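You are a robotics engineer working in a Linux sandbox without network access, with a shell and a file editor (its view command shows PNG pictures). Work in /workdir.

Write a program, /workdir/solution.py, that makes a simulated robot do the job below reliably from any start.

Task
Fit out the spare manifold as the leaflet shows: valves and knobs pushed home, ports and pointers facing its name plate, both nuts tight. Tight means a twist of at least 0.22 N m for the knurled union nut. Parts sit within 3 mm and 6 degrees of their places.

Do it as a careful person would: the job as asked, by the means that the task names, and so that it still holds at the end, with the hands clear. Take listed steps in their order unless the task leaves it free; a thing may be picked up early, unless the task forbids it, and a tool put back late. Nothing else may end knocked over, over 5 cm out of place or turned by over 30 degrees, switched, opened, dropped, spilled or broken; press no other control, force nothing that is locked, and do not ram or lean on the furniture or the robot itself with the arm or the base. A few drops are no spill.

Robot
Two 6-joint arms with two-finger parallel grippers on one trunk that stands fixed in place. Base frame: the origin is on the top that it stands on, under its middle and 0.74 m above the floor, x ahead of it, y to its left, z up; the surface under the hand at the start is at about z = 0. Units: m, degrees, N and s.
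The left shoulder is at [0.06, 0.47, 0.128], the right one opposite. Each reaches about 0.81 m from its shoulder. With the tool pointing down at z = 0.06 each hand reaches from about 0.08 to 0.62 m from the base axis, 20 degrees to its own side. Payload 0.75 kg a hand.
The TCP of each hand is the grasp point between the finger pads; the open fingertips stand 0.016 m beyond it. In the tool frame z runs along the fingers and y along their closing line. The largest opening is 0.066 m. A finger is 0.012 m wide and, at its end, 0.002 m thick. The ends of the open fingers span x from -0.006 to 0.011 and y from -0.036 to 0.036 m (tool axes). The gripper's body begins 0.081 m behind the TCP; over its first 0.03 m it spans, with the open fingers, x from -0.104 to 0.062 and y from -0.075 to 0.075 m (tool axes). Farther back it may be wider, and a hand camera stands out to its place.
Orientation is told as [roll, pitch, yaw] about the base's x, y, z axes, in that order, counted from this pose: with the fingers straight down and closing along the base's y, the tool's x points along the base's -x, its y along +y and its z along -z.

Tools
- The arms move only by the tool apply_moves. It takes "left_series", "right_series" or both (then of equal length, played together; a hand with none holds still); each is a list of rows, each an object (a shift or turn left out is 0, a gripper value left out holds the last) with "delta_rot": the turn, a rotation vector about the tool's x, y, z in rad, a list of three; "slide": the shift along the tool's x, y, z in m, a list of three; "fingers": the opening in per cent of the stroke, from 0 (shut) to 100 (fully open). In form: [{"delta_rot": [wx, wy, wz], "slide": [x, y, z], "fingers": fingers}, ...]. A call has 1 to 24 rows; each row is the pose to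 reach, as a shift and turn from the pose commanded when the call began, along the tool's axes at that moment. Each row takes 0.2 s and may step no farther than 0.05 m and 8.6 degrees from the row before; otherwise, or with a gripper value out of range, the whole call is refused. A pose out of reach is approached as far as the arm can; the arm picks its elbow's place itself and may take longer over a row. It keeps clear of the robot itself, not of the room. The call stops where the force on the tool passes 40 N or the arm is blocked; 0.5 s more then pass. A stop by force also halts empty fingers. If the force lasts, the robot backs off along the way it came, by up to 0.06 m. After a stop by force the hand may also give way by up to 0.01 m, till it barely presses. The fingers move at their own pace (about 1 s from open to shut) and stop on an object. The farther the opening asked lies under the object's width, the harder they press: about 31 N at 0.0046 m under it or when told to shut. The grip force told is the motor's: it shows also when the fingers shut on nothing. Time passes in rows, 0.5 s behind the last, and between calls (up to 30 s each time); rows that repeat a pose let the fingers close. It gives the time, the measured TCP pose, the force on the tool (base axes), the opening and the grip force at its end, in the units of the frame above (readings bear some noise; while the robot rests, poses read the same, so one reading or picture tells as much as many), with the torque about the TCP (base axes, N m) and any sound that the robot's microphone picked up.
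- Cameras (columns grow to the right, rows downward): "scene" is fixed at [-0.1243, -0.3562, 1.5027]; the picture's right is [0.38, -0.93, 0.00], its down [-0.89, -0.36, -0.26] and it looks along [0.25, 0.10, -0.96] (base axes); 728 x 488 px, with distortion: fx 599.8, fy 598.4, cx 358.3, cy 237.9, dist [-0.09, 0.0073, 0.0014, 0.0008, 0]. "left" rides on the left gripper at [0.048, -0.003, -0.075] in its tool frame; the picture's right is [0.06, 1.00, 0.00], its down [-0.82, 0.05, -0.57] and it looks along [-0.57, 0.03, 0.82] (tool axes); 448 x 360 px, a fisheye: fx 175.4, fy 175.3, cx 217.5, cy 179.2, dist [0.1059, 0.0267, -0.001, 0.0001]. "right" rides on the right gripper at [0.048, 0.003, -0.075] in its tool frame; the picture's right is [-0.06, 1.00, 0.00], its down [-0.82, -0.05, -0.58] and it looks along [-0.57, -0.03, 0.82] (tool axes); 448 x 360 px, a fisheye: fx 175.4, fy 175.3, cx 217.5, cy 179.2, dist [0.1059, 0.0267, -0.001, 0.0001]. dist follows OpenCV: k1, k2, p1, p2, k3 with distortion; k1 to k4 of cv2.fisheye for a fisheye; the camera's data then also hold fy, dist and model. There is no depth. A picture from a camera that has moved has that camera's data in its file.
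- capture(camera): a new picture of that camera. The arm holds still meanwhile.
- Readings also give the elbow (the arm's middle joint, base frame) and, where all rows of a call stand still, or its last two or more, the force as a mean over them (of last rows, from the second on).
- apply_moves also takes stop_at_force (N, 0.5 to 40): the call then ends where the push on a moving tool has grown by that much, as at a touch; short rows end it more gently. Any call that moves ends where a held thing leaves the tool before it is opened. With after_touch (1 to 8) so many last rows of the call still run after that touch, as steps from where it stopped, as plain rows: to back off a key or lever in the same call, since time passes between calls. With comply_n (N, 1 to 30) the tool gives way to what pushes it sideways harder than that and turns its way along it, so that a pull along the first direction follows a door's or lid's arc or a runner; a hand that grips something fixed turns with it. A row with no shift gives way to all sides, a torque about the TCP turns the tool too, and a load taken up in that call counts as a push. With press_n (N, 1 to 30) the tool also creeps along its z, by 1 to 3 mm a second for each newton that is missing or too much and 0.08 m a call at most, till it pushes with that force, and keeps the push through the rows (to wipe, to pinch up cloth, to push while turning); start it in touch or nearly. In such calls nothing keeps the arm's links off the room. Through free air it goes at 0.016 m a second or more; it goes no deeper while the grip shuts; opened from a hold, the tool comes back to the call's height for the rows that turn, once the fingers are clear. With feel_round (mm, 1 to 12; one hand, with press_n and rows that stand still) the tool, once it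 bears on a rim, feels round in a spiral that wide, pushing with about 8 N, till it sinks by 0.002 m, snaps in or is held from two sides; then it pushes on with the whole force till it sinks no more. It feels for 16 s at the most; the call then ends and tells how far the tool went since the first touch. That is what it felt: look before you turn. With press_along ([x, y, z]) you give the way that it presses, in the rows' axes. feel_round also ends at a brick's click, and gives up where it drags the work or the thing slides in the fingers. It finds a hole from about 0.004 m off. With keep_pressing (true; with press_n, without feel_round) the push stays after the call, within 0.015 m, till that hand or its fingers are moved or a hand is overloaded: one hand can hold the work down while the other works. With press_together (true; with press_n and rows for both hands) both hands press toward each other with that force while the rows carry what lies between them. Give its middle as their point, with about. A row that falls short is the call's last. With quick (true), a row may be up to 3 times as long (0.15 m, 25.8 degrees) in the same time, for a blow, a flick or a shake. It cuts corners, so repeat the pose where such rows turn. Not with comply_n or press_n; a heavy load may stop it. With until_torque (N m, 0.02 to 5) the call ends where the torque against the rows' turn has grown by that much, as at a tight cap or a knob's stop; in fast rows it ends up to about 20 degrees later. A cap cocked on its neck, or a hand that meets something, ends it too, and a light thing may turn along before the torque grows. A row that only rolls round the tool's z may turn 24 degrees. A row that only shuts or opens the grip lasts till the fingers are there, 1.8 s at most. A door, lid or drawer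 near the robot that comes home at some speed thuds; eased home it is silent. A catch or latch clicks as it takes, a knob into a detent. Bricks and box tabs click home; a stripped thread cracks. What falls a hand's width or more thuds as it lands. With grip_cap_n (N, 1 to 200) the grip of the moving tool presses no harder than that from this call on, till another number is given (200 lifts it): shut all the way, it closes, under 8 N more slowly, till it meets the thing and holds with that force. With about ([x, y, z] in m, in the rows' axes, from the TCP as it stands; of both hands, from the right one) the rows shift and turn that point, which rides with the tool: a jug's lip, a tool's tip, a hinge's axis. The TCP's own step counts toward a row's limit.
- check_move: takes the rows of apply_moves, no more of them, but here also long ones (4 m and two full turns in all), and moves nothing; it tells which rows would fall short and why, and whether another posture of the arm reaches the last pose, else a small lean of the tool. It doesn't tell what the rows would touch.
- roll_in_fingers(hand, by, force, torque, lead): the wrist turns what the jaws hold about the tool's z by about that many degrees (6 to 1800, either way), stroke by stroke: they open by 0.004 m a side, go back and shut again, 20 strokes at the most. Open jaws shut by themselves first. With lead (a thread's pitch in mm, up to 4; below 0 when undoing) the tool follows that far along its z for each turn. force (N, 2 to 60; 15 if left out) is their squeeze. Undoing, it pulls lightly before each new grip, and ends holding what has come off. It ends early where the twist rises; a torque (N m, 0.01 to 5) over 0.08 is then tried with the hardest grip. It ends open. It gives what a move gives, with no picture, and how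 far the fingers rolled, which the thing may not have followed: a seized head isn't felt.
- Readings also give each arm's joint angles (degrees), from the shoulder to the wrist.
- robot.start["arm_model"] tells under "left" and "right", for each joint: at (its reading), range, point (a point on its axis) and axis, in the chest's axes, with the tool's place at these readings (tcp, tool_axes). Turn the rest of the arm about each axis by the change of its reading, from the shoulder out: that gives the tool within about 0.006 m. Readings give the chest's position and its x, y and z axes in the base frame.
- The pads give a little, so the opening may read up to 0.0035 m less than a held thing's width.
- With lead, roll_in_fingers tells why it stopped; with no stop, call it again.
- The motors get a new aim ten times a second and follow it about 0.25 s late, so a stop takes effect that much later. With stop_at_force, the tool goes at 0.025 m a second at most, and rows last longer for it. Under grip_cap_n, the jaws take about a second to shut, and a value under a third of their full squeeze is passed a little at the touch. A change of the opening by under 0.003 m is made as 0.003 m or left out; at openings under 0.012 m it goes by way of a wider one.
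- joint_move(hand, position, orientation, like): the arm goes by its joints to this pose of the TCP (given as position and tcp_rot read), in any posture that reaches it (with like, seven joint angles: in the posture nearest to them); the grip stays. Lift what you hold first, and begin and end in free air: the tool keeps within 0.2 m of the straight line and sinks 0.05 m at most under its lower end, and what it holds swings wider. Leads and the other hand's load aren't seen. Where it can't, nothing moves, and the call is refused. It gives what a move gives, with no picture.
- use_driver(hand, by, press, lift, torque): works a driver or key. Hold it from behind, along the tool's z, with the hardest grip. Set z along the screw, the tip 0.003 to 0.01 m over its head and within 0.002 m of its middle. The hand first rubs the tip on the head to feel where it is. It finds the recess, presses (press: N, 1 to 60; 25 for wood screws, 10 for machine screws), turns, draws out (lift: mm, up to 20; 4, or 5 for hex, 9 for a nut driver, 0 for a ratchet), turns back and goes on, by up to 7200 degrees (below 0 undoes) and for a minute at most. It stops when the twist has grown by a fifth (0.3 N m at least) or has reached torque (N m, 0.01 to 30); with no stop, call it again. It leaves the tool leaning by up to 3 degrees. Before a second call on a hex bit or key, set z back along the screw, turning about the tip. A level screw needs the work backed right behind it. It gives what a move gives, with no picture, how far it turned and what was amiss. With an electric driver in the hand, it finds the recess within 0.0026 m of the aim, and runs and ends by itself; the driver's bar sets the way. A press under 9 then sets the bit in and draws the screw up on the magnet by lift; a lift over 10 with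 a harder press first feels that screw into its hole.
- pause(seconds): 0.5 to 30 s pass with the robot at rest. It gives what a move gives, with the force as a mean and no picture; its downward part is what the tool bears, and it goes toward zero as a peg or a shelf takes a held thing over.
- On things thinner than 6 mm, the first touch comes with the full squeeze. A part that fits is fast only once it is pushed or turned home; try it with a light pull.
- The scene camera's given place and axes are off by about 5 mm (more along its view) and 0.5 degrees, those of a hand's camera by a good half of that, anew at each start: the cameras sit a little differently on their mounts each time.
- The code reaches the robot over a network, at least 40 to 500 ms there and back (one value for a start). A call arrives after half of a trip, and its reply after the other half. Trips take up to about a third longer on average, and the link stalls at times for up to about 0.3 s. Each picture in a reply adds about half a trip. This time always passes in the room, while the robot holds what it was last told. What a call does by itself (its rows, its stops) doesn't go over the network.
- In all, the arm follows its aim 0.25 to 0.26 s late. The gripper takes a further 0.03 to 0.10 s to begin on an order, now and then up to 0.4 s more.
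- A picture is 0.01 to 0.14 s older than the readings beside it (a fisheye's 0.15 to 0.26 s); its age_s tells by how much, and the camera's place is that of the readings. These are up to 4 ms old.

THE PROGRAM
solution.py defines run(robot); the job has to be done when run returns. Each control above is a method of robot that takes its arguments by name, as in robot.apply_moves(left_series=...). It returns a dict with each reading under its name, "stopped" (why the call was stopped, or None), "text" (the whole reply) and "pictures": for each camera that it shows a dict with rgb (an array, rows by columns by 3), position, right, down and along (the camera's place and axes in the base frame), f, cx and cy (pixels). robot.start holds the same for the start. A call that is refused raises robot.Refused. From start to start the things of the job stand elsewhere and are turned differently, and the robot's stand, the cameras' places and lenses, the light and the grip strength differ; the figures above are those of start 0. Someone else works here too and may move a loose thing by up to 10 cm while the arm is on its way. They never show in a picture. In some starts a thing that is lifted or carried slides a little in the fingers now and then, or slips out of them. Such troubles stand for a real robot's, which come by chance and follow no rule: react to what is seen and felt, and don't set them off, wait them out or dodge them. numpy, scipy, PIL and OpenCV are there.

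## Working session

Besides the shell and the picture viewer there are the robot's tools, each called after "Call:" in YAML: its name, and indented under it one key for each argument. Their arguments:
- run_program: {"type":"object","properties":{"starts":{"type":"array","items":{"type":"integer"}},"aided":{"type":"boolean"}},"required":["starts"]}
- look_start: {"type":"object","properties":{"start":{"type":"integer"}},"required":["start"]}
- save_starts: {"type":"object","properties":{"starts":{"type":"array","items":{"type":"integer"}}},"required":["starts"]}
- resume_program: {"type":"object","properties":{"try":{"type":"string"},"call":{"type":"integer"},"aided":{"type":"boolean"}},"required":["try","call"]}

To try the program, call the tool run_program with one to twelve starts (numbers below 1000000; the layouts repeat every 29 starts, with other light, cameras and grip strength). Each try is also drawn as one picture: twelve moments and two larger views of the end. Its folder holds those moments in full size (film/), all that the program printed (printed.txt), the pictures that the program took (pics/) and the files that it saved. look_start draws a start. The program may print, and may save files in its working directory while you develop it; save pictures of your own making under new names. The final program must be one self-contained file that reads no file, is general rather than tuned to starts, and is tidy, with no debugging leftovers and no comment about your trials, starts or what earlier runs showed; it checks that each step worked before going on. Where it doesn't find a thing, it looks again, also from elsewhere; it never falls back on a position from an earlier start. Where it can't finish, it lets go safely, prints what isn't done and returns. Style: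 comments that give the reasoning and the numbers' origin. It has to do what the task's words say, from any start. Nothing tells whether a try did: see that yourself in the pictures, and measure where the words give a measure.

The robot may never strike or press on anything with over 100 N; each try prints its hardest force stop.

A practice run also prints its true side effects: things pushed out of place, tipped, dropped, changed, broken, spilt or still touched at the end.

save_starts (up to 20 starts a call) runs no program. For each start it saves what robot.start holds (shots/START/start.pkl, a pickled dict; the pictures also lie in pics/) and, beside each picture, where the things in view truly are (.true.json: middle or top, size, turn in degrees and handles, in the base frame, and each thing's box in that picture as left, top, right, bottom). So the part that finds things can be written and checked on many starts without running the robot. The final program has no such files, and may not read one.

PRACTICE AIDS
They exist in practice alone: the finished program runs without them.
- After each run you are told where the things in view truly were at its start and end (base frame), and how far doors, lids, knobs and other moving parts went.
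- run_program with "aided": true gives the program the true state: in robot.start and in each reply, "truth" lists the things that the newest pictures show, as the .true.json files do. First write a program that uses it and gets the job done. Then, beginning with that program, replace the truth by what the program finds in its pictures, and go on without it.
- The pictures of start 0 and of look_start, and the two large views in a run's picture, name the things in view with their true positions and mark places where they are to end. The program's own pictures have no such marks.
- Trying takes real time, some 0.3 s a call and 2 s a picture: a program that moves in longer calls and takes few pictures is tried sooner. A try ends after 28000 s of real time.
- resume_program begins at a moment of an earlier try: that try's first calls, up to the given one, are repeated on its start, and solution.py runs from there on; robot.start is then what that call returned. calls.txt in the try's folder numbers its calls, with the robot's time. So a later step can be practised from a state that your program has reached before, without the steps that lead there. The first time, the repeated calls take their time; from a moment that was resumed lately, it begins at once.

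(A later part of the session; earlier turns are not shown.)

```bash
cd /workdir; cat src/e_arm.py
```

```text
# ---------------------------------------------------------------------------------------------
# The arms: kinematics, calibration on the manifold, and moves that allow for the joints' friction.
# ---------------------------------------------------------------------------------------------

UPPER_ARM, FOREARM, HAND = np.array([0.05955, 0, 0.3]), 0.3, 0.1997        # from robot.start['arm_model']
# The joints' ranges, narrowed by the 5 degrees that a reading may be off and away from the
# stretched elbow and the straight wrist, where small moves of the tool need large ones of the joints.
LOWEST, HIGHEST = np.array([-165, -95, 16, -150, 14, -168]) * DEG, np.array([165, 64, 168, 150, 120, 168]) * DEG
FULL_OPENING = 0.0659
PARKED = shift(0.24, 0, 0.17) @ pitch(np.pi)     # the tool at rest: straight ahead of the shoulder, well above the bench
CAMERA_MOUNTS = {'left': pose(rot(np.array([-28.14, -26.45, 83.64]) * DEG), (0.04774, -0.0029, -0.075)),
                 'right': pose(rot(np.array([-26.88, -28.6, 90.19]) * DEG), (0.04774, 0.003, -0.075))}
# A finger's corners in tool axes (mm, y from its pad): the two of its tip, and up its two sharp edges.
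FINGER_CORNERS = np.array([(9.06, 0.03, 16.3), (-1.1, -0.1, 16.1), (19.75, 24.26, -38), (-27.42, 7.33, -55)])
FINGER_OUTLINE = np.array([(9.3, -0.3, 16.6), (-1.3, -0.4, 16.4), (-27.4, 7, -55), (-25, 6, -80), (-20, 35, -80),
                           (20, 35, -80), (21, 27, -62), (26, 26, -58), (27, 24, -46), (19.8, 24.5, -38)])
PAD_X, TIP_Z = 4.0, 16.4                     # mm; the middle of a fingertip's edge, in tool axes
# The gripper's rail (its face is 73 mm behind the TCP), its motor, camera and wrist, as spheres in tool axes, with 4 mm to spare.
BODY = np.array([(x, y, -89, 20) for x in (-12, 12) for y in range(-63, 64, 21)]
                + [(x, y, -96, 20) for x in (-89, -65, -40) for y in (-15, 15)]
                + [(48, 0, -88, 24), (-70, 0, -125, 37), (0, 0, -130, 50), (0, 0, -170, 47), (0, 0, -200, 47)]) * MM


def make_keep_out():
    """Round its mast and its arms' feet the robot lets no hand in; these sizes are fitted to what check_move tells.
    Within 10 mm of them it may still hold the hand back, which does no harm: the grasp falls short and another is tried."""
    shape = Shape(40).lathe([(65, 0), (65, 45), (45, 120), (45, 900)])
    for side in (1, -1):
        shape.lathe([(125, 0), (125, 28), (69, 146), (69, 175)], (60, 470 * side, 0))
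    return Thing('robot', shape, np.eye(4))


KEEP_OUT = make_keep_out()


def links(q):
    """For arrays of joint angles: the elbow, the wrist and the tool's pose, counted from the shoulder."""
    q = np.moveaxis(q, -1, 0)
    R = about(2, q[0]) @ about(1, q[1])
    elbow = R @ UPPER_ARM
    R = R @ about(1, q[2] - np.pi / 2)
    wrist = elbow + FOREARM * R[..., 0]
    R = R @ about(0, q[3]) @ about(1, q[4]) @ about(0, q[5]) @ about(1, np.pi / 2)
    return elbow, wrist, pose(R, wrist + HAND * R[..., 2])


def forward(q):
    return links(q)[2]


def inverse(T):
    """The joint angles, elbow up, for arrays of tool poses; out of reach the arm is stretched."""
    x, y, z = np.moveaxis(T[..., :3, 3] - HAND * T[..., :3, 2], -1, 0)
    out, upper = np.hypot(x, y), norm(UPPER_ARM)
    span = np.hypot(out, z)
    rise = np.arctan2(z, out) + np.arccos(np.clip((upper ** 2 + span ** 2 - FOREARM ** 2) / (2 * upper * span), -1, 1))
    waist, shoulder = np.arctan2(y, x), np.arctan2(UPPER_ARM[2], UPPER_ARM[0]) - rise
    dip = np.arctan2(upper * np.sin(rise) - z, out - upper * np.cos(rise))
    M = about(1, -dip) @ about(2, -waist) @ T[..., :3, :3] @ about(1, -np.pi / 2)
    return np.stack([waist, shoulder, dip - shoulder + np.pi / 2, np.arctan2(M[..., 1, 0], -M[..., 2, 0]),
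                     np.arccos(np.clip(M[..., 0, 0], -1, 1)), np.arctan2(M[..., 0, 1], M[..., 0, 2])], -1)


def joint_margin(q):
    return np.minimum(q - LOWEST, HIGHEST - q).min(-1)


def strain(q):
    """What a posture costs: little in the middle of the ranges, inf outside them. A nearly
    stretched arm is the least exact, and its friction reads as up to 27 N."""
    margin = joint_margin(q)
    cost = ramp(margin, 14 * DEG, 0) + 2 * ramp(q[..., 2], 42 * DEG, 16 * DEG) + 0.2 * abs(q[..., 3])
    return np.where(margin < 0, np.inf, cost)


def friction(q):
    """How far each joint sags under its command, and by how much more that has to lead it before it moves.
    Both are fitted to commands and readings, and grow with the levers at which the links' weights hang."""
    elbow, wrist, T = links(q)
    upper, fore, hand = np.array([elbow, wrist - elbow, T[:3, 2]]) @ (np.cos(q[0]), np.sin(q[0]), 0)
    load = 3.3 * upper + 1.84 * fore + 0.14 * hand
    return (np.array([0, 0.21 + load, 2.37 * fore - 0.31, 0, 0.25 * hand, 0]) * DEG,
            np.array([0.14, 0.52 + 0.53 * abs(load), 0.47, 0.19, 0.2, 0.22]) * DEG)


def finger_edges(width):
    s = Shape(1.0)
    for side in (1, -1):
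        a, b, c, d = (FINGER_CORNERS + [0, width / MM / 2, 0]) * [1, side, 1]
        for start, end, first, last in ((a, b, 0.12, 0.88), (b, d, 0.03, 0.95), (a, c, 0.03, 0.9)):
            s.line(start + first * (end - start), start + last * (end - start), EX - EZ, EX - EZ)
    return s


# Points on one finger in tool axes (mm, y from its pad); it widens and thickens from the tip on.
FINGER = np.array([(x, y, TIP_Z - back, 0) for back in (0, 4, 8, 13, 19, 26, 34, 43, 54, 66, 80)
                   for x in np.linspace(-1.3 - 0.366 * back, 9.3 + 0.2 * back, 3 if back < 30 else 4)
                   for y in (0.1 * back, 2 + 0.42 * min(back, 60))])


def fingers_at(width):
    """Both fingers as spheres without radius, for an opening or an array of them."""
    one = FINGER * MM + np.multiply.outer(width, [0, 0.5, 0, 0])[..., None, :]
    return np.concatenate([one, one * [1, -1, 1, 1]], -2)


ROUGH_HAND = np.vstack([fingers_at(0.046)[::7], BODY])


def placed(T, spheres):
    """Points or spheres given in the axes of each of the poses T, in the outer axes."""
    centres, radii = spheres[..., :3] @ np.swapaxes(T[..., :3, :3], -1, -2) + T[..., None, :3, 3], spheres[..., 3:]
    return np.concatenate([centres, np.broadcast_to(radii, centres.shape[:-1] + radii.shape[-1:])], -1)


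class Link:
    """The line to the robot; it keeps the newest readings."""

    def __init__(self, robot):
        self.robot, self.readings = robot, robot.start

    def call(self, name, **arguments):
        self.readings = getattr(self.robot, name)(**arguments)
        return self.readings

    def picture(self, camera):
        return self.robot.capture(camera=camera)['pictures'][camera]


class Arm:
    """One arm. Its poses and joint angles are the true ones, in the bench frame, unless named as read."""

    def __init__(self, link, name):
        self.link, self.name, self.side = link, name, 1 if name == 'left' else -1
        self.shoulder_read = np.array([0.06, 0.47 * self.side, 0.1281])
        self.base = np.eye(4)                    # the robot's base in the bench frame
        self.errors = np.zeros(15)               # of the joints (6), the shoulder's place (3), the camera (6)
        self.sightings = []
        self.local = np.eye(4)                   # what the newest picture adds to them, for this posture
        self.aim = np.eye(4)                     # the commanded pose, which the robot doesn't tell
        self.adrift = True                       # whether a stop, a push or a row out of reach has changed that
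        self.load, self.grasp = None, None       # the part in the fingers, at its pose in tool axes, and how it was taken
        self.sight = None                        # the view that gave that pose
        # The fingers show in every picture, and so tell how the camera really sits on the hand.
        view = View(link.robot.start['pictures'][name])
        view.pose = CAMERA_MOUNTS[name]
        fingers = Thing('fingers', finger_edges(self.width), np.eye(4))
        self.mount = inv(fit([view], fingers, known_to(2.5, 0.2), (16, 10, 6, 4, 2, 2)).pose) @ CAMERA_MOUNTS[name]

    def reading(self, what):
        return np.array(self.link.readings[f'{self.name}_{what}'], float)

    @property
    def width(self):
        return float(self.reading('width'))

    @property
    def read(self):
        """The joint angles as read; the tool's pose gives them finer than their own readings do."""
        a, b, c = self.reading('tcp_rot') * DEG
        return inverse(pose(about(2, c) @ about(1, b) @ about(0, a) @ about(1, np.pi), self.reading('position') - self.shoulder_read))

    @property
    def q(self):
        return self.read + self.errors[:6]

    @property
    def shoulder(self):
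        return self.local @ self.base @ shift(*self.shoulder_read + self.errors[6:9])

    @property
    def tool(self):
        return self.shoulder @ forward(self.q)

    def solve(self, T):
        return inverse(inv(self.shoulder) @ T)

    # ----- the room that it takes up

    def foot(self):
        shape = Shape(40).lathe([(111, 0), (111, 22), (72, 22), (72, 175)])
        return Thing('arm', shape, self.base @ shift(*self.shoulder_read[:2]))

    def body(self, with_hand):
        """The links as they stand now, generously."""
        elbow, wrist, T = links(self.q)
        shape = Shape(40).rod(-0.15 * elbow / MM, 1.15 * elbow / MM, 68).rod(elbow / MM, wrist / MM, 52)
        if with_hand:
            shape.lathe([(50, -240), (112, -150), (112, -78), (70, -60), (42, 18)], T[:3, 3] / MM, T[:3, :3])
        return Thing('arm', shape, self.shoulder)

    def leeway(self, q):
        """How far the hand keeps off the robot itself, which goes by the angles as read. The wrist
        also has to stay ahead of the waist's axis, or the waist would swing round."""
        elbow, wrist, T = links(q - self.errors[:6])
        hand = placed(T, ROUGH_HAND)
        along = np.clip(hand[..., :3] @ elbow[..., None] / (UPPER_ARM @ UPPER_ARM), 0, 1)
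        upper_arm = norm(hand[..., :3] - along * elbow[..., None, :]) - hand[..., 3] - 0.07
        ahead = wrist[..., 0] * np.cos(q[..., 0]) + wrist[..., 1] * np.sin(q[..., 0]) - 0.07
        return np.minimum(np.minimum(gaps(hand + np.r_[self.shoulder_read, 0], [KEEP_OUT], bench=False), upper_arm).min(-1), ahead)

    def room_at(self, q, width, things, load=None):
        """How far the arm at these joint angles, with this load (spheres in tool axes), keeps off the things and itself."""
        elbow, wrist, T = links(q)
        forearm = wrist[..., None, :] + np.array([0.2, 0.45, 0.7])[:, None] * (elbow - wrist)[..., None, :]
        spheres = np.concatenate([placed(T, fingers_at(width)), placed(T, BODY if load is None else np.vstack([BODY, load])),
                                  np.concatenate([forearm, np.full(forearm.shape[:-1] + (1,), 0.05)], -1)], -2)
        return np.minimum(gaps(placed(self.shoulder, spheres), things).min(-1), self.leeway(q))

    # ----- seeing

    def cameras(self, read, errors):
        """The camera's poses for arrays of readings (second index) and of errors (first index)."""
        tools = shift(*(self.shoulder_read + errors[:, None, 6:9]).transpose(2, 0, 1)) @ forward(read + errors[:, None, :6])
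        return self.base @ tools @ np.array([nudged(self.mount, e[9:]) for e in errors])[:, None]

    def place_camera(self, view):
        view.pose = self.cameras(view.read[None], self.errors[None])[0, 0]

    def look(self):
        """A picture from this hand, with the fingers masked; the arm must have come to rest."""
        view = View(self.link.picture(self.name))
        view.arm, view.read, view.arms = self, self.read, [self.body(with_hand=False)]
        self.local = np.eye(4)
        self.place_camera(view)
        view.clear[338:] = 0                     # the palm
        for side in (1, -1):
            corners = (FINGER_OUTLINE * MM + EY * self.width / 2) * [1, side, 1]
            outline = np.linspace(corners, np.roll(corners, -1, 0), 8, axis=1).reshape(-1, 3)
            uv = np.round(view.pixels(apply(inv(nudged(self.mount, self.errors[9:])), outline))).astype(np.int32)
            cv2.fillPoly(view.clear, [uv], 0)
            cv2.polylines(view.clear, [uv], True, 0, 6)
        return view

    def calibrate(self, view, seen):
        """Take in how this view showed the manifold, and solve for the arm's errors anew."""
        camera = inv(seen.pose) @ view.pose
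        covariance = np.linalg.inv(carry(camera).T @ seen.information @ carry(camera) + known_to(50, 20))
        # The model of constant joint errors holds to about 0.5 mm and 0.15 degrees.
        covariance += np.diag(spread_of(0.5, 0.15) ** 2)
        self.sightings.append((view.read, camera, np.linalg.cholesky(np.linalg.inv(covariance)).T))
        del self.sightings[10:-24]               # the survey's, which lie wide apart, and the newest stay
        read, cameras, weights = (np.array(column) for column in zip(*self.sightings))
        expected = np.r_[np.full(6, 2.5 * DEG), np.full(3, 10 * MM), spread_of(0.4, 0.15)]
        for _ in range(4):                       # Gauss-Newton, in units of the expected errors, soft on outliers
            D = inv(cameras) @ self.cameras(read, self.errors + np.vstack([np.zeros(15), np.diag(expected) / 100]))
            misfits = (weights @ np.concatenate([D[..., :3, 3], sine_vector(D[..., :3, :3])], -1)[..., None]).reshape(16, -1)
            J = (misfits[1:] - misfits[0]) * 100
            trust = J / np.hypot(1, misfits[0] / 2)
            self.errors = self.errors - expected * np.linalg.solve(trust @ J.T + np.eye(15), trust @ misfits[0] + self.errors / expected)
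        self.place_camera(view)

    # ----- moving

    def send(self, aims, width=None, **options):
        """Command these poses, one a row; gives why the robot stopped, or None."""
        for first in range(0, len(aims), 21):    # so that a call turns the tool by less than half a turn
            steps = [step_between(self.aim, aim) for aim in aims[first:first + 21]]
            rows = [{'slide': step[:3].tolist(), 'delta_rot': step[3:].tolist()} for step in steps]
            if width is not None:
                rows[0]['fingers'] = float(np.clip(100 * width / FULL_OPENING, 0, 100))
            reply = self.link.call('apply_moves', **{f'{self.name}_series': rows}, **options)
            self.aim = nudged(self.aim, steps[-1])
            self.adrift |= bool(reply['stopped']) or 'press_n' in options or 'out of reach' in reply['text']
            if reply['stopped']:
                return reply['stopped']
        return None

    def follow(self, joints, width=None, rest=0, **options):
        """Go through these joint angles, each command leading its joint by just its slack; rest adds rows that stand still."""
        if self.adrift:
            self.anchor()
        lead, commands = np.zeros(6), [inverse(self.aim)]
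        goals = np.array(joints) - self.errors[:6]
        for goal, step in zip(goals, np.diff([self.read, *goals], axis=0)):
            lead = np.clip(lead + step / (0.1 * DEG), -1, 1)
            sag, slack = friction(goal + self.errors[:6])
            command = goal - sag + lead * slack
            jump = step_between(forward(commands[-1]), forward(command))
            rows = max(norm(jump[:3]) / 0.045, norm(jump[3:]) / (8 * DEG))
            commands.extend(np.linspace(commands[-1], command, int(rows) + 2)[1:])
        return self.send(forward(np.array(commands[1:] + commands[-1:] * rest)), width, **options)

    def line(self, goal, pace=0.02, turn=6 * DEG, **options):
        """Take the tool straight to the goal, by at most that shift and turn a row."""
        start = self.tool
        step = step_between(start, goal)
        rows = int(max(norm(step[:3]) / pace, norm(step[3:]) / turn)) + 1
        poses = np.array([nudged(start, step * (i + 1) / rows) for i in range(rows)])
        return self.follow(self.solve(poses), **options)

    def miss(self, goal):
        return norm(self.tool[:3, 3] - goal[:3, 3])

    def settle(self, goal, within, tries, **options):
        """Go to the goal, and again till the tool is that near. Each call ends some 0.9 mm off
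        along each axis by chance, so only a small share of a miss is taken for a lasting error."""
        aim = goal
        for _ in range(tries):
            if self.line(aim, **options) or self.miss(goal) < within:
                break
            aim = shift(*0.3 * np.clip((goal - self.tool)[:3, 3], -3 * MM, 3 * MM)) @ aim

    def swing_to(self, q, **options):
        """Turn all joints evenly to the angles q, at 0.2 m/s at most."""
        return self.follow(between(self.q, q, 0.04, 7.5 * DEG)[1:], **options)

    def grip(self, width, **options):
        return self.send([self.aim], width, **options)

    def jump_to(self, T, **options):
        """Command this pose outright, counted from the shoulder as read; unlike rows, that leaves the command known."""
        R = T[:3, :3] @ about(1, np.pi)
        angles = np.arctan2([R[2, 1], -R[2, 0], R[1, 0]], [R[2, 2], norm(R[:2, 0]), R[0, 0]])
        self.link.call('joint_move', hand=self.name, position=(T[:3, 3] + self.shoulder_read).tolist(),
                       orientation=(angles / DEG).tolist(), **options)
        self.aim, self.adrift = T, False

    def anchor(self):
        """Make the command known again by commanding the present pose; failing that, a stop has left it at the reading."""
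        try:
            self.jump_to(forward(self.read - friction(self.q)[0]), like=self.reading('joint angles').tolist())
        except self.link.robot.Refused:
            self.aim, self.adrift = forward(self.read), False


def between(a, b, pace, angle):
    """Joint angles from a to b, so close that the tool shifts and turns by no more than that between them."""
    poses = forward(np.linspace(a, b, 9))
    steps = inv(poses[:-1]) @ poses[1:]
    turned = np.arccos(np.clip((np.trace(steps[:, :3, :3], axis1=1, axis2=2) - 1) / 2, -1, 1))
    return np.linspace(a, b, int(8 * max(norm(steps[:, :3, 3]).max() / pace, turned.max() / angle)) + 2)
```

```bash
cd /workdir; cat src/g_find.py src/h_survey.py
```

```text
# ---------------------------------------------------------------------------------------------
# Finding loose parts: guesses from a map of the bench, then a fit of each guess to the pictures.
# ---------------------------------------------------------------------------------------------

COUNTS = {'valve': 4, 'nut': 2, 'knob': 4, 'plug': 1, 'ring': 2, 'nipple': 1}
SURE = {'valve': 0.5, 'nut': 0.42, 'knob': 0.33, 'plug': 0.48, 'ring': 0.42, 'nipple': 0.46}
CELL = 2 * MM                                  # of the map
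LEVELS = (12 * MM, 40 * MM)                    # the middles of lying parts, and of standing or raised ones


def grounded(part):
    """The part's pose with its middle over the origin and its lowest point on the bench."""
    return shift(*-part.middle[:2], -apply(part.pose, part.shape.marks[:, :3])[:, 2].min()) @ part.pose


def resting(kind, tilt, roll):
    """An upright knob rests on its head, with its stem in a hole."""
    T = grounded(Thing(kind, SHAPES[kind], pitch(tilt * DEG) @ yaw(roll * DEG)))
    return shift(z=-STEM_LENGTH * MM * (kind == 'knob' and not tilt)) @ T


# The ways in which each part can rest: its axis' tilt and its roll about that axis, in degrees,
# and what it costs to put it down so, since it might roll or topple.
RESTS = {kind: [(resting(kind, tilt, roll), cost) for tilt, roll, cost in ways] for kind, ways in {
    'ring': [(0, 0, 0)], 'plug': [(0, 0, 0), (101, 0, 1.5)], 'nipple': [(0, 0, 0), (101, 0, 1.5)],
    'nut': [(0, 0, 0), (90, 0, 3), (180, 0, np.inf)],
    'valve': [(90, 90, 0), (90, -90, 0), (0, 0, np.inf), (180, 0, np.inf)],
    'knob': [(90, 62, 0), (90, -62, 0), (90, 180, np.inf), (180, 0, np.inf), (0, 0, np.inf)]}.items()}


def is_round(kind):
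    return kind not in ('valve', 'knob')


@functools.cache
def templates(kind):
    """For each rest and every 15 degrees: the pose, and for each paint a kernel that matches it on the map."""
    shape = SHAPES[kind]
    half = int(norm(shape.bounds[1]) / CELL) + 4
    cells = np.dstack([*np.mgrid[-half:half + 1, -half:half + 1] * CELL, np.zeros((2 * half + 1,) * 2)])
    made = []
    for rest, _ in RESTS[kind]:
        eye = apply(inv(rest), EZ)
        seen = shape.paints_seen(eye, unit(apply(inv(rest), cells.reshape(-1, 3)) - eye)).reshape(cells.shape[:2])
        kernels = {}
        for paint in set(seen[seen > STEEL]) or {STEEL}:
            inside = (seen == paint).astype(np.float32)
            around = cv2.dilate(inside, cv2.getStructuringElement(cv2.MORPH_ELLIPSE, (9, 9)))
            around -= cv2.dilate(inside, np.ones((3, 3)))
            # The knob's small pointer shows less surely than its body.
            weight = 1 if kind != 'knob' else 0.35 if paint == RED else 0.65
            kernels[paint] = weight * (inside / inside.sum() - around / around.sum())
        for degrees in range(0, 1 if is_round(kind) and abs(rest[2, 2]) > 0.99 else 360, 15):
            M = cv2.getRotationMatrix2D((half, half), degrees, 1)
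            made.append((yaw(degrees * DEG) @ rest, {paint: cv2.warpAffine(k, M, k.shape) for paint, k in kernels.items()}))
    return made


def open_to_level(view, level, things):
    """1 for the pixels whose rays come down to that level unhindered."""
    rows, columns = view.clear.shape
    uv = np.dstack(np.meshgrid(np.arange(1.5, columns, 4), np.arange(1.5, rows, 4)))
    rays = view.rays(uv.reshape(-1, 2))
    depths = first_hits([*things, *view.arms], view.eye, rays, 2 * MM)
    free = view.eye[2] + np.minimum(depths, 9) * rays[:, 2] < level
    return view.clear * cv2.resize(free.reshape(uv.shape[:2]).astype(np.uint8), (columns, rows), interpolation=cv2.INTER_NEAREST)


def widened(mask, cells):
    return cv2.dilate(mask.astype(np.uint8), cv2.getStructuringElement(cv2.MORPH_ELLIPSE, (2 * cells + 1,) * 2)) > 0


class BenchMap:
    """The paints of several views, laid onto one level; the layer for steel holds fine contrast."""

    def __init__(self, views, low, high, level, things):
        x, y = np.meshgrid(*(np.arange(a, b, CELL) for a, b in zip(low, high)), indexing='ij')
        self.points = np.dstack([x, y, np.full(x.shape, level)]).astype(np.float32)
        self.paints, self.seen = np.zeros((5, *x.shape), np.float32), np.zeros(x.shape, np.float32)
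        for view in views:
            sight = self.points - view.eye.astype(np.float32)
            squares = np.einsum('ijk,ijk->ij', sight, sight)
            steep = np.nonzero((sight[..., 2] ** 2 > 0.3 * squares) & (sight @ view.pose[:3, 2] > 0))
            uv = view.project(self.points[steep])
            # Near and steep views count most; the latter show a tall thing where it stands.
            weight = sample(open_to_level(view, level, things), uv, cv2.INTER_NEAREST) * (sight[steep][:, 2] ** 2 / squares[steep]) ** 3
            weight *= (view.focal[0] / 500) ** 2 / squares[steep]
            gx, gy, gain = view.slopes()
            contrast = np.sqrt((gx * gx + gy * gy) @ np.full(3, 1 / 3, np.float32)) * gain
            steel = ramp(contrast, 3, 10) * cv2.erode(view.paints[STEEL], np.ones((5, 5)))
            for layer, image in zip(self.paints, (steel, *view.paints[1:])):
                layer[steep] += weight * sample(image, uv) / 255
            self.seen[steep] += weight
        self.paints /= self.seen + 0.01
        # The outlines of the known things have contrast too; the manifold's plate has lettering, and is dark itself.
        outlines = self.cells(np.vstack([apply(thing.pose, thing.shape.marks[:, :3]) for thing in things if thing.kind == 'board']
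                                        + [np.zeros((0, 3))]))
        plate = (abs(x) < 0.047) & (abs(y) < 0.198)
        self.paints[STEEL, widened(outlines, 3) | widened(self.seen < 0.01, 5) | widened(plate, 2)] = 0
        self.paints[DARK, plate] *= level > LEVELS[0]
        self.taken = np.zeros(x.shape, bool)
        for thing in things:
            if thing.kind in SHAPES:
                self.erase(thing)

    def cells(self, points):
        """A mask of the cells under these points."""
        edges = (np.arange(n + 1) * CELL + low - CELL / 2 for n, low in zip(self.seen.shape, self.points[0, 0]))
        return np.histogram2d(points[:, 0], points[:, 1], list(edges))[0] > 0

    def erase(self, part):
        covered = widened(self.cells(part.skin), 3)
        self.taken |= covered
        self.paints[STEEL, widened(covered, 3)] = 0
        for paint in set(part.shape.skin[:, 3].astype(int)):
            self.paints[paint, covered] = 0

    def guesses(self, kinds):
        """The places that look most like one of those parts, one by one; for each, a few unlike poses."""
        made = [(kind, *template) for kind in kinds for template in templates(kind)]
        scores = [sum(cv2.filter2D(self.paints[paint], -1, kernel) for paint, kernel in kernels.items()).astype(np.float16)
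                  for _, _, kernels in made]
        best = np.zeros(self.seen.shape, np.float32)
        for score in scores:
            np.maximum(best, score, out=best)
        while (best := best * ~self.taken).max() > 0.1:          # parts score from 0.15 on
            i, j = np.unravel_index(best.argmax(), best.shape)
            near = np.s_[max(i - 4, 0):i + 5, max(j - 4, 0):j + 5]
            found = []
            for k in np.argsort([-score[near].max() for score in scores]):
                kind, T = made[k][0], shift(*self.points[near].reshape(-1, 3)[scores[k][near].argmax(), :2]) @ made[k][1]
                axes, like = [2] if is_round(kind) else [0, 2], [guess.pose for guess in found if guess.kind == kind]
                # A standing part is always worth a try: seen from the side, it is smeared on the map.
                if (len(like) < 4 or abs(T[2, 2]) > 0.99 and is_round(kind)) and all(
                        angle_between(T[:3, axes].T, other[:3, axes].T).max() > 35 * DEG for other in like):
                    found.append(Thing(kind, SHAPES[kind], T))
            yield found
            cv2.circle(best, (int(j), int(i)), 14 if 'valve' in kinds else 10, 0, -1)


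def visible(view, part, others):
    """The share of the part that nothing hides from the view."""
    points = part.skin[::5]
    shown = view.shows(view.project(points)) & ((points - view.eye) @ view.pose[:3, 2] > 0)
    return np.mean(shown & ~hidden([*others, *view.arms], view.eye, points)) if shown.any() else 0.0


def sharpest(views, part, others, count=3):
    """The views that show the part largest and most of it."""
    sizes = [view.focal[0] / norm(part.middle - view.eye) for view in views]
    rated = [(size * visible(view, part, others) ** 2, view) for size, view in zip(sizes, views) if size > 350]
    rated.sort(key=lambda pair: -pair[0])
    return [view for rating, view in rated[:count] if rating > max(150, 0.4 * rated[0][0])]


def colour_match(view, part, others):
    """How well the paints in and round the part's outline agree with the picture (0 to 1)."""
    corners = view.project(part.skin)
    low, high = corners.min(0) - 5, corners.max(0) + 5
    step = max(1.0, (high - low).max() / 40)
    uv = np.dstack(np.meshgrid(*(np.arange(a, b, step) for a, b in zip(low, high))))
    rays = view.rays(uv.reshape(-1, 2))
    seen = part.shape.paints_seen(apply(inv(part.pose), view.eye), rays @ part.pose[:3, :3]).reshape(uv.shape[:2])
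    depths = first_hits([*others, *view.arms], view.eye, rays, MM).reshape(seen.shape)
    usable = view.shows(uv) & (depths > norm(part.middle - view.eye))
    # Beside the part, a paint may as well belong to a neighbour.
    beside = cv2.dilate((seen >= 0).astype(np.uint8), np.ones((7, 7))) > 0
    beside &= (seen >= 0) | (view.eye[2] + np.minimum(depths, 9) * rays[:, 2].reshape(seen.shape) < 0)
    agree, total = 0.0, 1e-6
    for paint in set(seen[seen > STEEL]) or {STEEL}:
        shown, meant = view.paint_at(paint, uv), seen == paint
        area = usable & (meant if paint == STEEL else beside)
        # A ring's steel middle is all that tells it from a plug's flange.
        bare = 1 - ramp(shown[area & (seen == STEEL) & ~meant].sum() / ((area & (seen == STEEL)).sum() + 1), 0.4, 0.9)
        agree, total = agree + bare * shown[area & meant].sum(), total + np.maximum(shown, meant)[area].sum()
    return agree / total


def rated(views, part, others):
    """The fitted part with its quality: how well both its edges and its paints match the views."""
    part.quality = part.share * np.mean([colour_match(view, part, others) for view in views] or [0])
    return part


def refit(views, part, others, mm, degrees, reaches=(6, 3, 2)):
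    """The part fitted to the views, from a pose that is known so well."""
    rolled = np.diag(spread_of(0, (0, 0, 15 * (part.kind == 'knob'))) ** 2)
    stiffness = np.linalg.inv(np.linalg.inv(loosely(part, mm, degrees)) + rolled)
    part = rated(views, fit(views, part, stiffness, reaches, others), others)
    if part.kind == 'ring' and part.pose[2, 2] < 0:            # both its sides are alike
        part.pose = part.pose @ pitch(np.pi)
    return part


def floors(part, things):
    """The heights of the bench, board or block under points all over the part."""
    heights = np.arange(0, 0.032, 0.5 * MM)
    solid = gaps(part.skin[::4, None] * (1, 1, 0) + heights[:, None] * EZ, [t for t in things if t.kind not in SHAPES]) < 0
    return np.where(solid[:, -1], 0, (solid * heights).max(1))


def at_rest(part, things):
    """The part in the nearest of its rests, on the bench or on the board or block that lies under most of it."""
    up = part.pose[2, :3]
    rests = np.array([rest for rest, _ in RESTS[part.kind]])
    # A knob lies at any roll at which its pointer keeps off the bench.
    if is_round(part.kind) or part.kind == 'knob' and up[0] > -0.45:
        rests = rests @ yaw(heading(rests[:, 2]) - heading(up))
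    rest = rests[np.argmax(rests[:, 2, :3] @ up)]
    rested = part.at(pose(part.pose[:3, :3] @ swing(rest[2, :3], up), rest[2, 3] * EZ))
    rested.pose[:2, 3] = (part.middle - rested.middle)[:2]
    rested.pose[2, 3] += np.median(floors(rested, things))
    return rested


def bedded(part, eye, things):
    """The part's pose, moved along the sight from that eye till it neither floats nor is sunk into what it lies on.
    A sight tells the distance to some 5 mm; more than 8 mm is no error, as with a knob's stem in a hole."""
    sunk, floats = floors(part, things).min() - part.skin[:, 2].min(), gaps(part.skin, things).min()
    rise, sight = sunk * (0 < sunk < 8 * MM) - floats * (0 < floats < 8 * MM), eye - part.middle
    return shift(*sight * rise / sight[2]) @ part.pose


def sureness(part):
    """1 for a fit that is just good enough to be trusted."""
    return part.quality / SURE[part.kind]


def shaken(views, guess, others):
    """Fits that begin well away from the guess."""
    tries = sweep(views, guess, shift(*guess.middle), spread_of((7, 7, 3), 16), others, 2000) if views else []
    return [refit(views, part, others, 4, 10, (4, 3, 2)) for part in tries[:3]]


def recognise(views, guesses, others, earlier=None):
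    """The best fit of the guesses, which all lie at one place, and of an earlier fit."""
    guesses = [at_rest(guess, others) for guess in guesses + [earlier] * bool(earlier)]
    views = sharpest(views, earlier or guesses[0], others)
    fitted = []

    def add_resting(part):
        fitted.append(refit(views, at_rest(part, others), others, (5, 5, 1), (2, 2, 12)))

    def add_leaning(part):
        """Only a part that touches something, or was put so, can be out of its rests; such a fit has to be clearly the better one."""
        if part is earlier or gaps(part.skin, others, bench=False).min() < 4 * MM:
            fitted.append(refit(views, part, others, 4, 10))
            fitted[-1].quality *= 0.95

    def best():
        return max(fitted, key=lambda part: sureness(part) * possible(part, others))

    for guess in guesses:
        add_resting(guess)
    for part in [best()] + [earlier] * bool(earlier):
        add_leaning(part)
    for guess in [None, *guesses, None]:
        if 0.3 < sureness(best()) < 1.05:
            for part in shaken(views, guess or best(), others):
                add_resting(part)
                add_leaning(part)
    return best()


def possible(part, others):
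    """Whether the part, as fitted, keeps out of the bench and the others; a knob's stem may stand in a hole."""
    if gaps(part.middle, [other for other in others if other.kind in SHAPES], bench=False) < 0:
        return False
    solid = part.shape.skin[:, 2] >= 0 if part.kind == 'knob' else slice(None)
    depths = np.minimum(gaps(part.skin, others, bench=False), part.skin[:, 2] + 2 * MM)[solid]
    return np.mean(depths < -2 * MM) < 0.12
# ---------------------------------------------------------------------------------------------
# The survey: where the manifold stands, how far the arms' readings are off, and what lies around.
# ---------------------------------------------------------------------------------------------

def find_manifold(view):
    """The manifold in the scene camera's picture; it is searched across all that both hands can reach."""
    fitted = []
    for x, y in itertools.product((0.24, 0.32), np.arange(-0.3, 0.3, 0.06)):
        guess = MANIFOLD.at(shift(x, y))
        if view.shows(view.project(guess.middle)):
            guess = sweep([view], guess, guess.pose, spread_of((28, 24, 12), (0.3, 0.3, 4)), count=1000)[0]
            fitted.append(fit([view], guess, known_to((30, 30, 8), (0.4, 0.4, 5)), (4, 2, 2)))
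    return best_of(fitted)


def find_bench(room):
    """Park the arms, find the manifold and set up the bench frame; gives the scene camera's view."""
    for arm in room.arms:
        arm.jump_to(PARKED)
    for _ in range(3):
        room.link.call('pause', seconds=0.5)
        view = View(room.link.picture('scene'))
        view.arms = [arm.body(with_hand=True) for arm in room.arms]
        seen = find_manifold(view)
        if seen.share > 0.45:
            break
    else:
        raise Trouble('the manifold was not found')
    base = inv(shift(*seen.pose[:2, 3]) @ yaw(heading(seen.pose[:3, 0])))
    for arm in room.arms:
        arm.base = base
    view.pose = inv(seen.pose) @ view.pose
    view.arms = [arm.body(with_hand=True) for arm in room.arms]
    mast = Thing('mast', Shape(20).lathe([(50, 0), (50, 45), (36, 70), (36, 900)]), base)
    room.fixed = [MANIFOLD, mast] + [arm.foot() for arm in room.arms]
    return view


def calibration_views(room, arm):
    """Look at the manifold's nearer half from five sides."""
    views = []
    for y, slant in ((0.1, 0), (0.14, 30), (0.05, 30), (0.12, 40), (0.08, 20)):
        view = room.look_at(np.array([0, arm.side * y, 0.09]), 0.22, [arm], views, slant * DEG)
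        views += [view] if view else []
    return views


def bench_views(room, arm, distance, xs, ys, slant=0.0):
    """Look down on this arm's side of the bench, patch by patch in a zigzag."""
    views = []
    for column, y in enumerate(np.array(ys) * arm.side):
        for x in xs[::(-1) ** column]:
            point = np.array([x, y, 0])
            ways = [norm(point - a.shoulder[:3, 3]) for a in (arm, room.other(arm))]
            tall = [thing for thing in room.fixed if thing.kind in ('mast', 'arm', 'leaflet')]
            if (y or ways[0] <= ways[1]) and gaps(point + 0.015 * EZ, tall) > 0:
                views.append(room.look_at(point, distance, [arm], slant=slant))
    return [view for view in views if view]


def survey(room):
    views = [find_bench(room)]
    # Nothing on the bench reaches up to the hands if they keep out of this, even 30 mm off their readings.
    unexplored = Shape().bulk((-400, -900, 0), (600, 1200, 160)).bulk((280, -900, 0), (600, 1200, 300))
    room.fixed.append(Thing('unexplored', unexplored, np.eye(4)))
    for arm in room.arms:
        own = calibration_views(room, arm) + bench_views(room, arm, 0.3, (-0.19, 0, 0.17), (0, 0.22, 0.44))
        for view in own:
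            arm.place_camera(view)
        views += own
    room.fixed.pop()
    return views


def find_scenery(room, views):
    """Boards, leaflets and the like, each fitted to the four views that show most of it.
    Their long edges fit at many places, so each patch of 30 by 20 mm is searched by itself."""
    for thing, (x, y, degrees) in make_scenery():
        shown = sorted(views, key=lambda view: -len(Edges(view, thing, room.fixed, gap=7.0).points))[:4]
        fitted = []
        for patch in itertools.product(np.arange(-x, x + 1, 30) * MM, np.arange(-y, y + 1, 20) * MM):
            guess = thing.at(shift(*patch) @ thing.pose)
            guess = sweep(shown, guess, shift(*guess.middle), spread_of((13, 8, 0.5), (0.1, 0.1, degrees)), room.fixed, 2000)[0]
            fitted.append(fit(shown, guess, loosely(guess, (8, 8, 1.5), (0.3, 0.3, 3)), (5, 3, 2), room.fixed))
        if best_of(fitted).share > 0.4:
            room.fixed.append(best_of(fitted))


def missing(room, kinds=COUNTS):
    """Those of the kinds of which not all parts are known."""
    known = [part.kind for part in room.parts + [arm.load for arm in room.arms if arm.load]]
    return [kind for kind in kinds if known.count(kind) < COUNTS[kind]]


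def close_views(room, point, distance, count):
    views = []
    for slant in (10, 30, 30)[:count]:
        view = room.look_at(point, distance, unlike=views, slant=slant * DEG)
        views += [view] if view else []
    return views


def search(room, views, low=(-0.32, -0.6), high=(0.38, 0.62)):
    """Find the missing parts in that area of these views; a doubtful place is looked at more closely."""
    maps = {}

    def accept(part, least):
        if sureness(part) > least and missing(room, [part.kind]) and possible(part, room.things()):
            room.parts.append(part)
            for bench in maps.values():
                bench.erase(part)
            return True
        return False

    for kinds in (['valve'], ['nut'], ['knob'], ['plug', 'ring'], ['nipple']):
        doubtful = []
        for n, level in enumerate(LEVELS):
            if not missing(room, kinds):
                break
            if level not in maps:
                maps[level] = BenchMap(views, low, high, level, room.things())
            for guesses in maps[level].guesses(missing(room, kinds)):
                part = recognise(views, guesses, room.things())
                if not accept(part, 1):
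                    doubtful.append((part, guesses))
                if not missing(room, kinds) or len(doubtful) >= 5 * (n + 1):
                    break
        for part, guesses in sorted(doubtful, key=lambda pair: -sureness(pair[0]))[:4]:
            if missing(room, kinds) and sureness(part) > 0.4 and possible(part, room.things()):
                close = close_views(room, part.middle, 0.19, 2)
                accept(recognise(close, guesses, room.things(), part), 0.85)


def search_near(room, point):
    """Look for missing parts round this place; one that someone has moved is within 0.1 m."""
    point = point * (1, 1, 0)
    search(room, close_views(room, point, 0.25, 3), point[:2] - 0.17, point[:2] + 0.17)


def search_again(room):
    """Go over the whole bench anew, each time from other places and at another slant."""
    dx, dy, slant = ((0, 0.1, 0), (0.06, 0, 12 * DEG), (-0.03, 0.05, 24 * DEG))[room.searches]
    room.searches += 1
    xs, ys = np.array([-0.24, -0.09, 0.09, 0.24]) + dx, np.array([0, 0.18, 0.36]) + dy
    arms = sorted(room.arms, key=lambda arm: arm is not room.working)
    search(room, [view for arm in arms for view in bench_views(room, arm, 0.25, xs, ys, slant)])
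```

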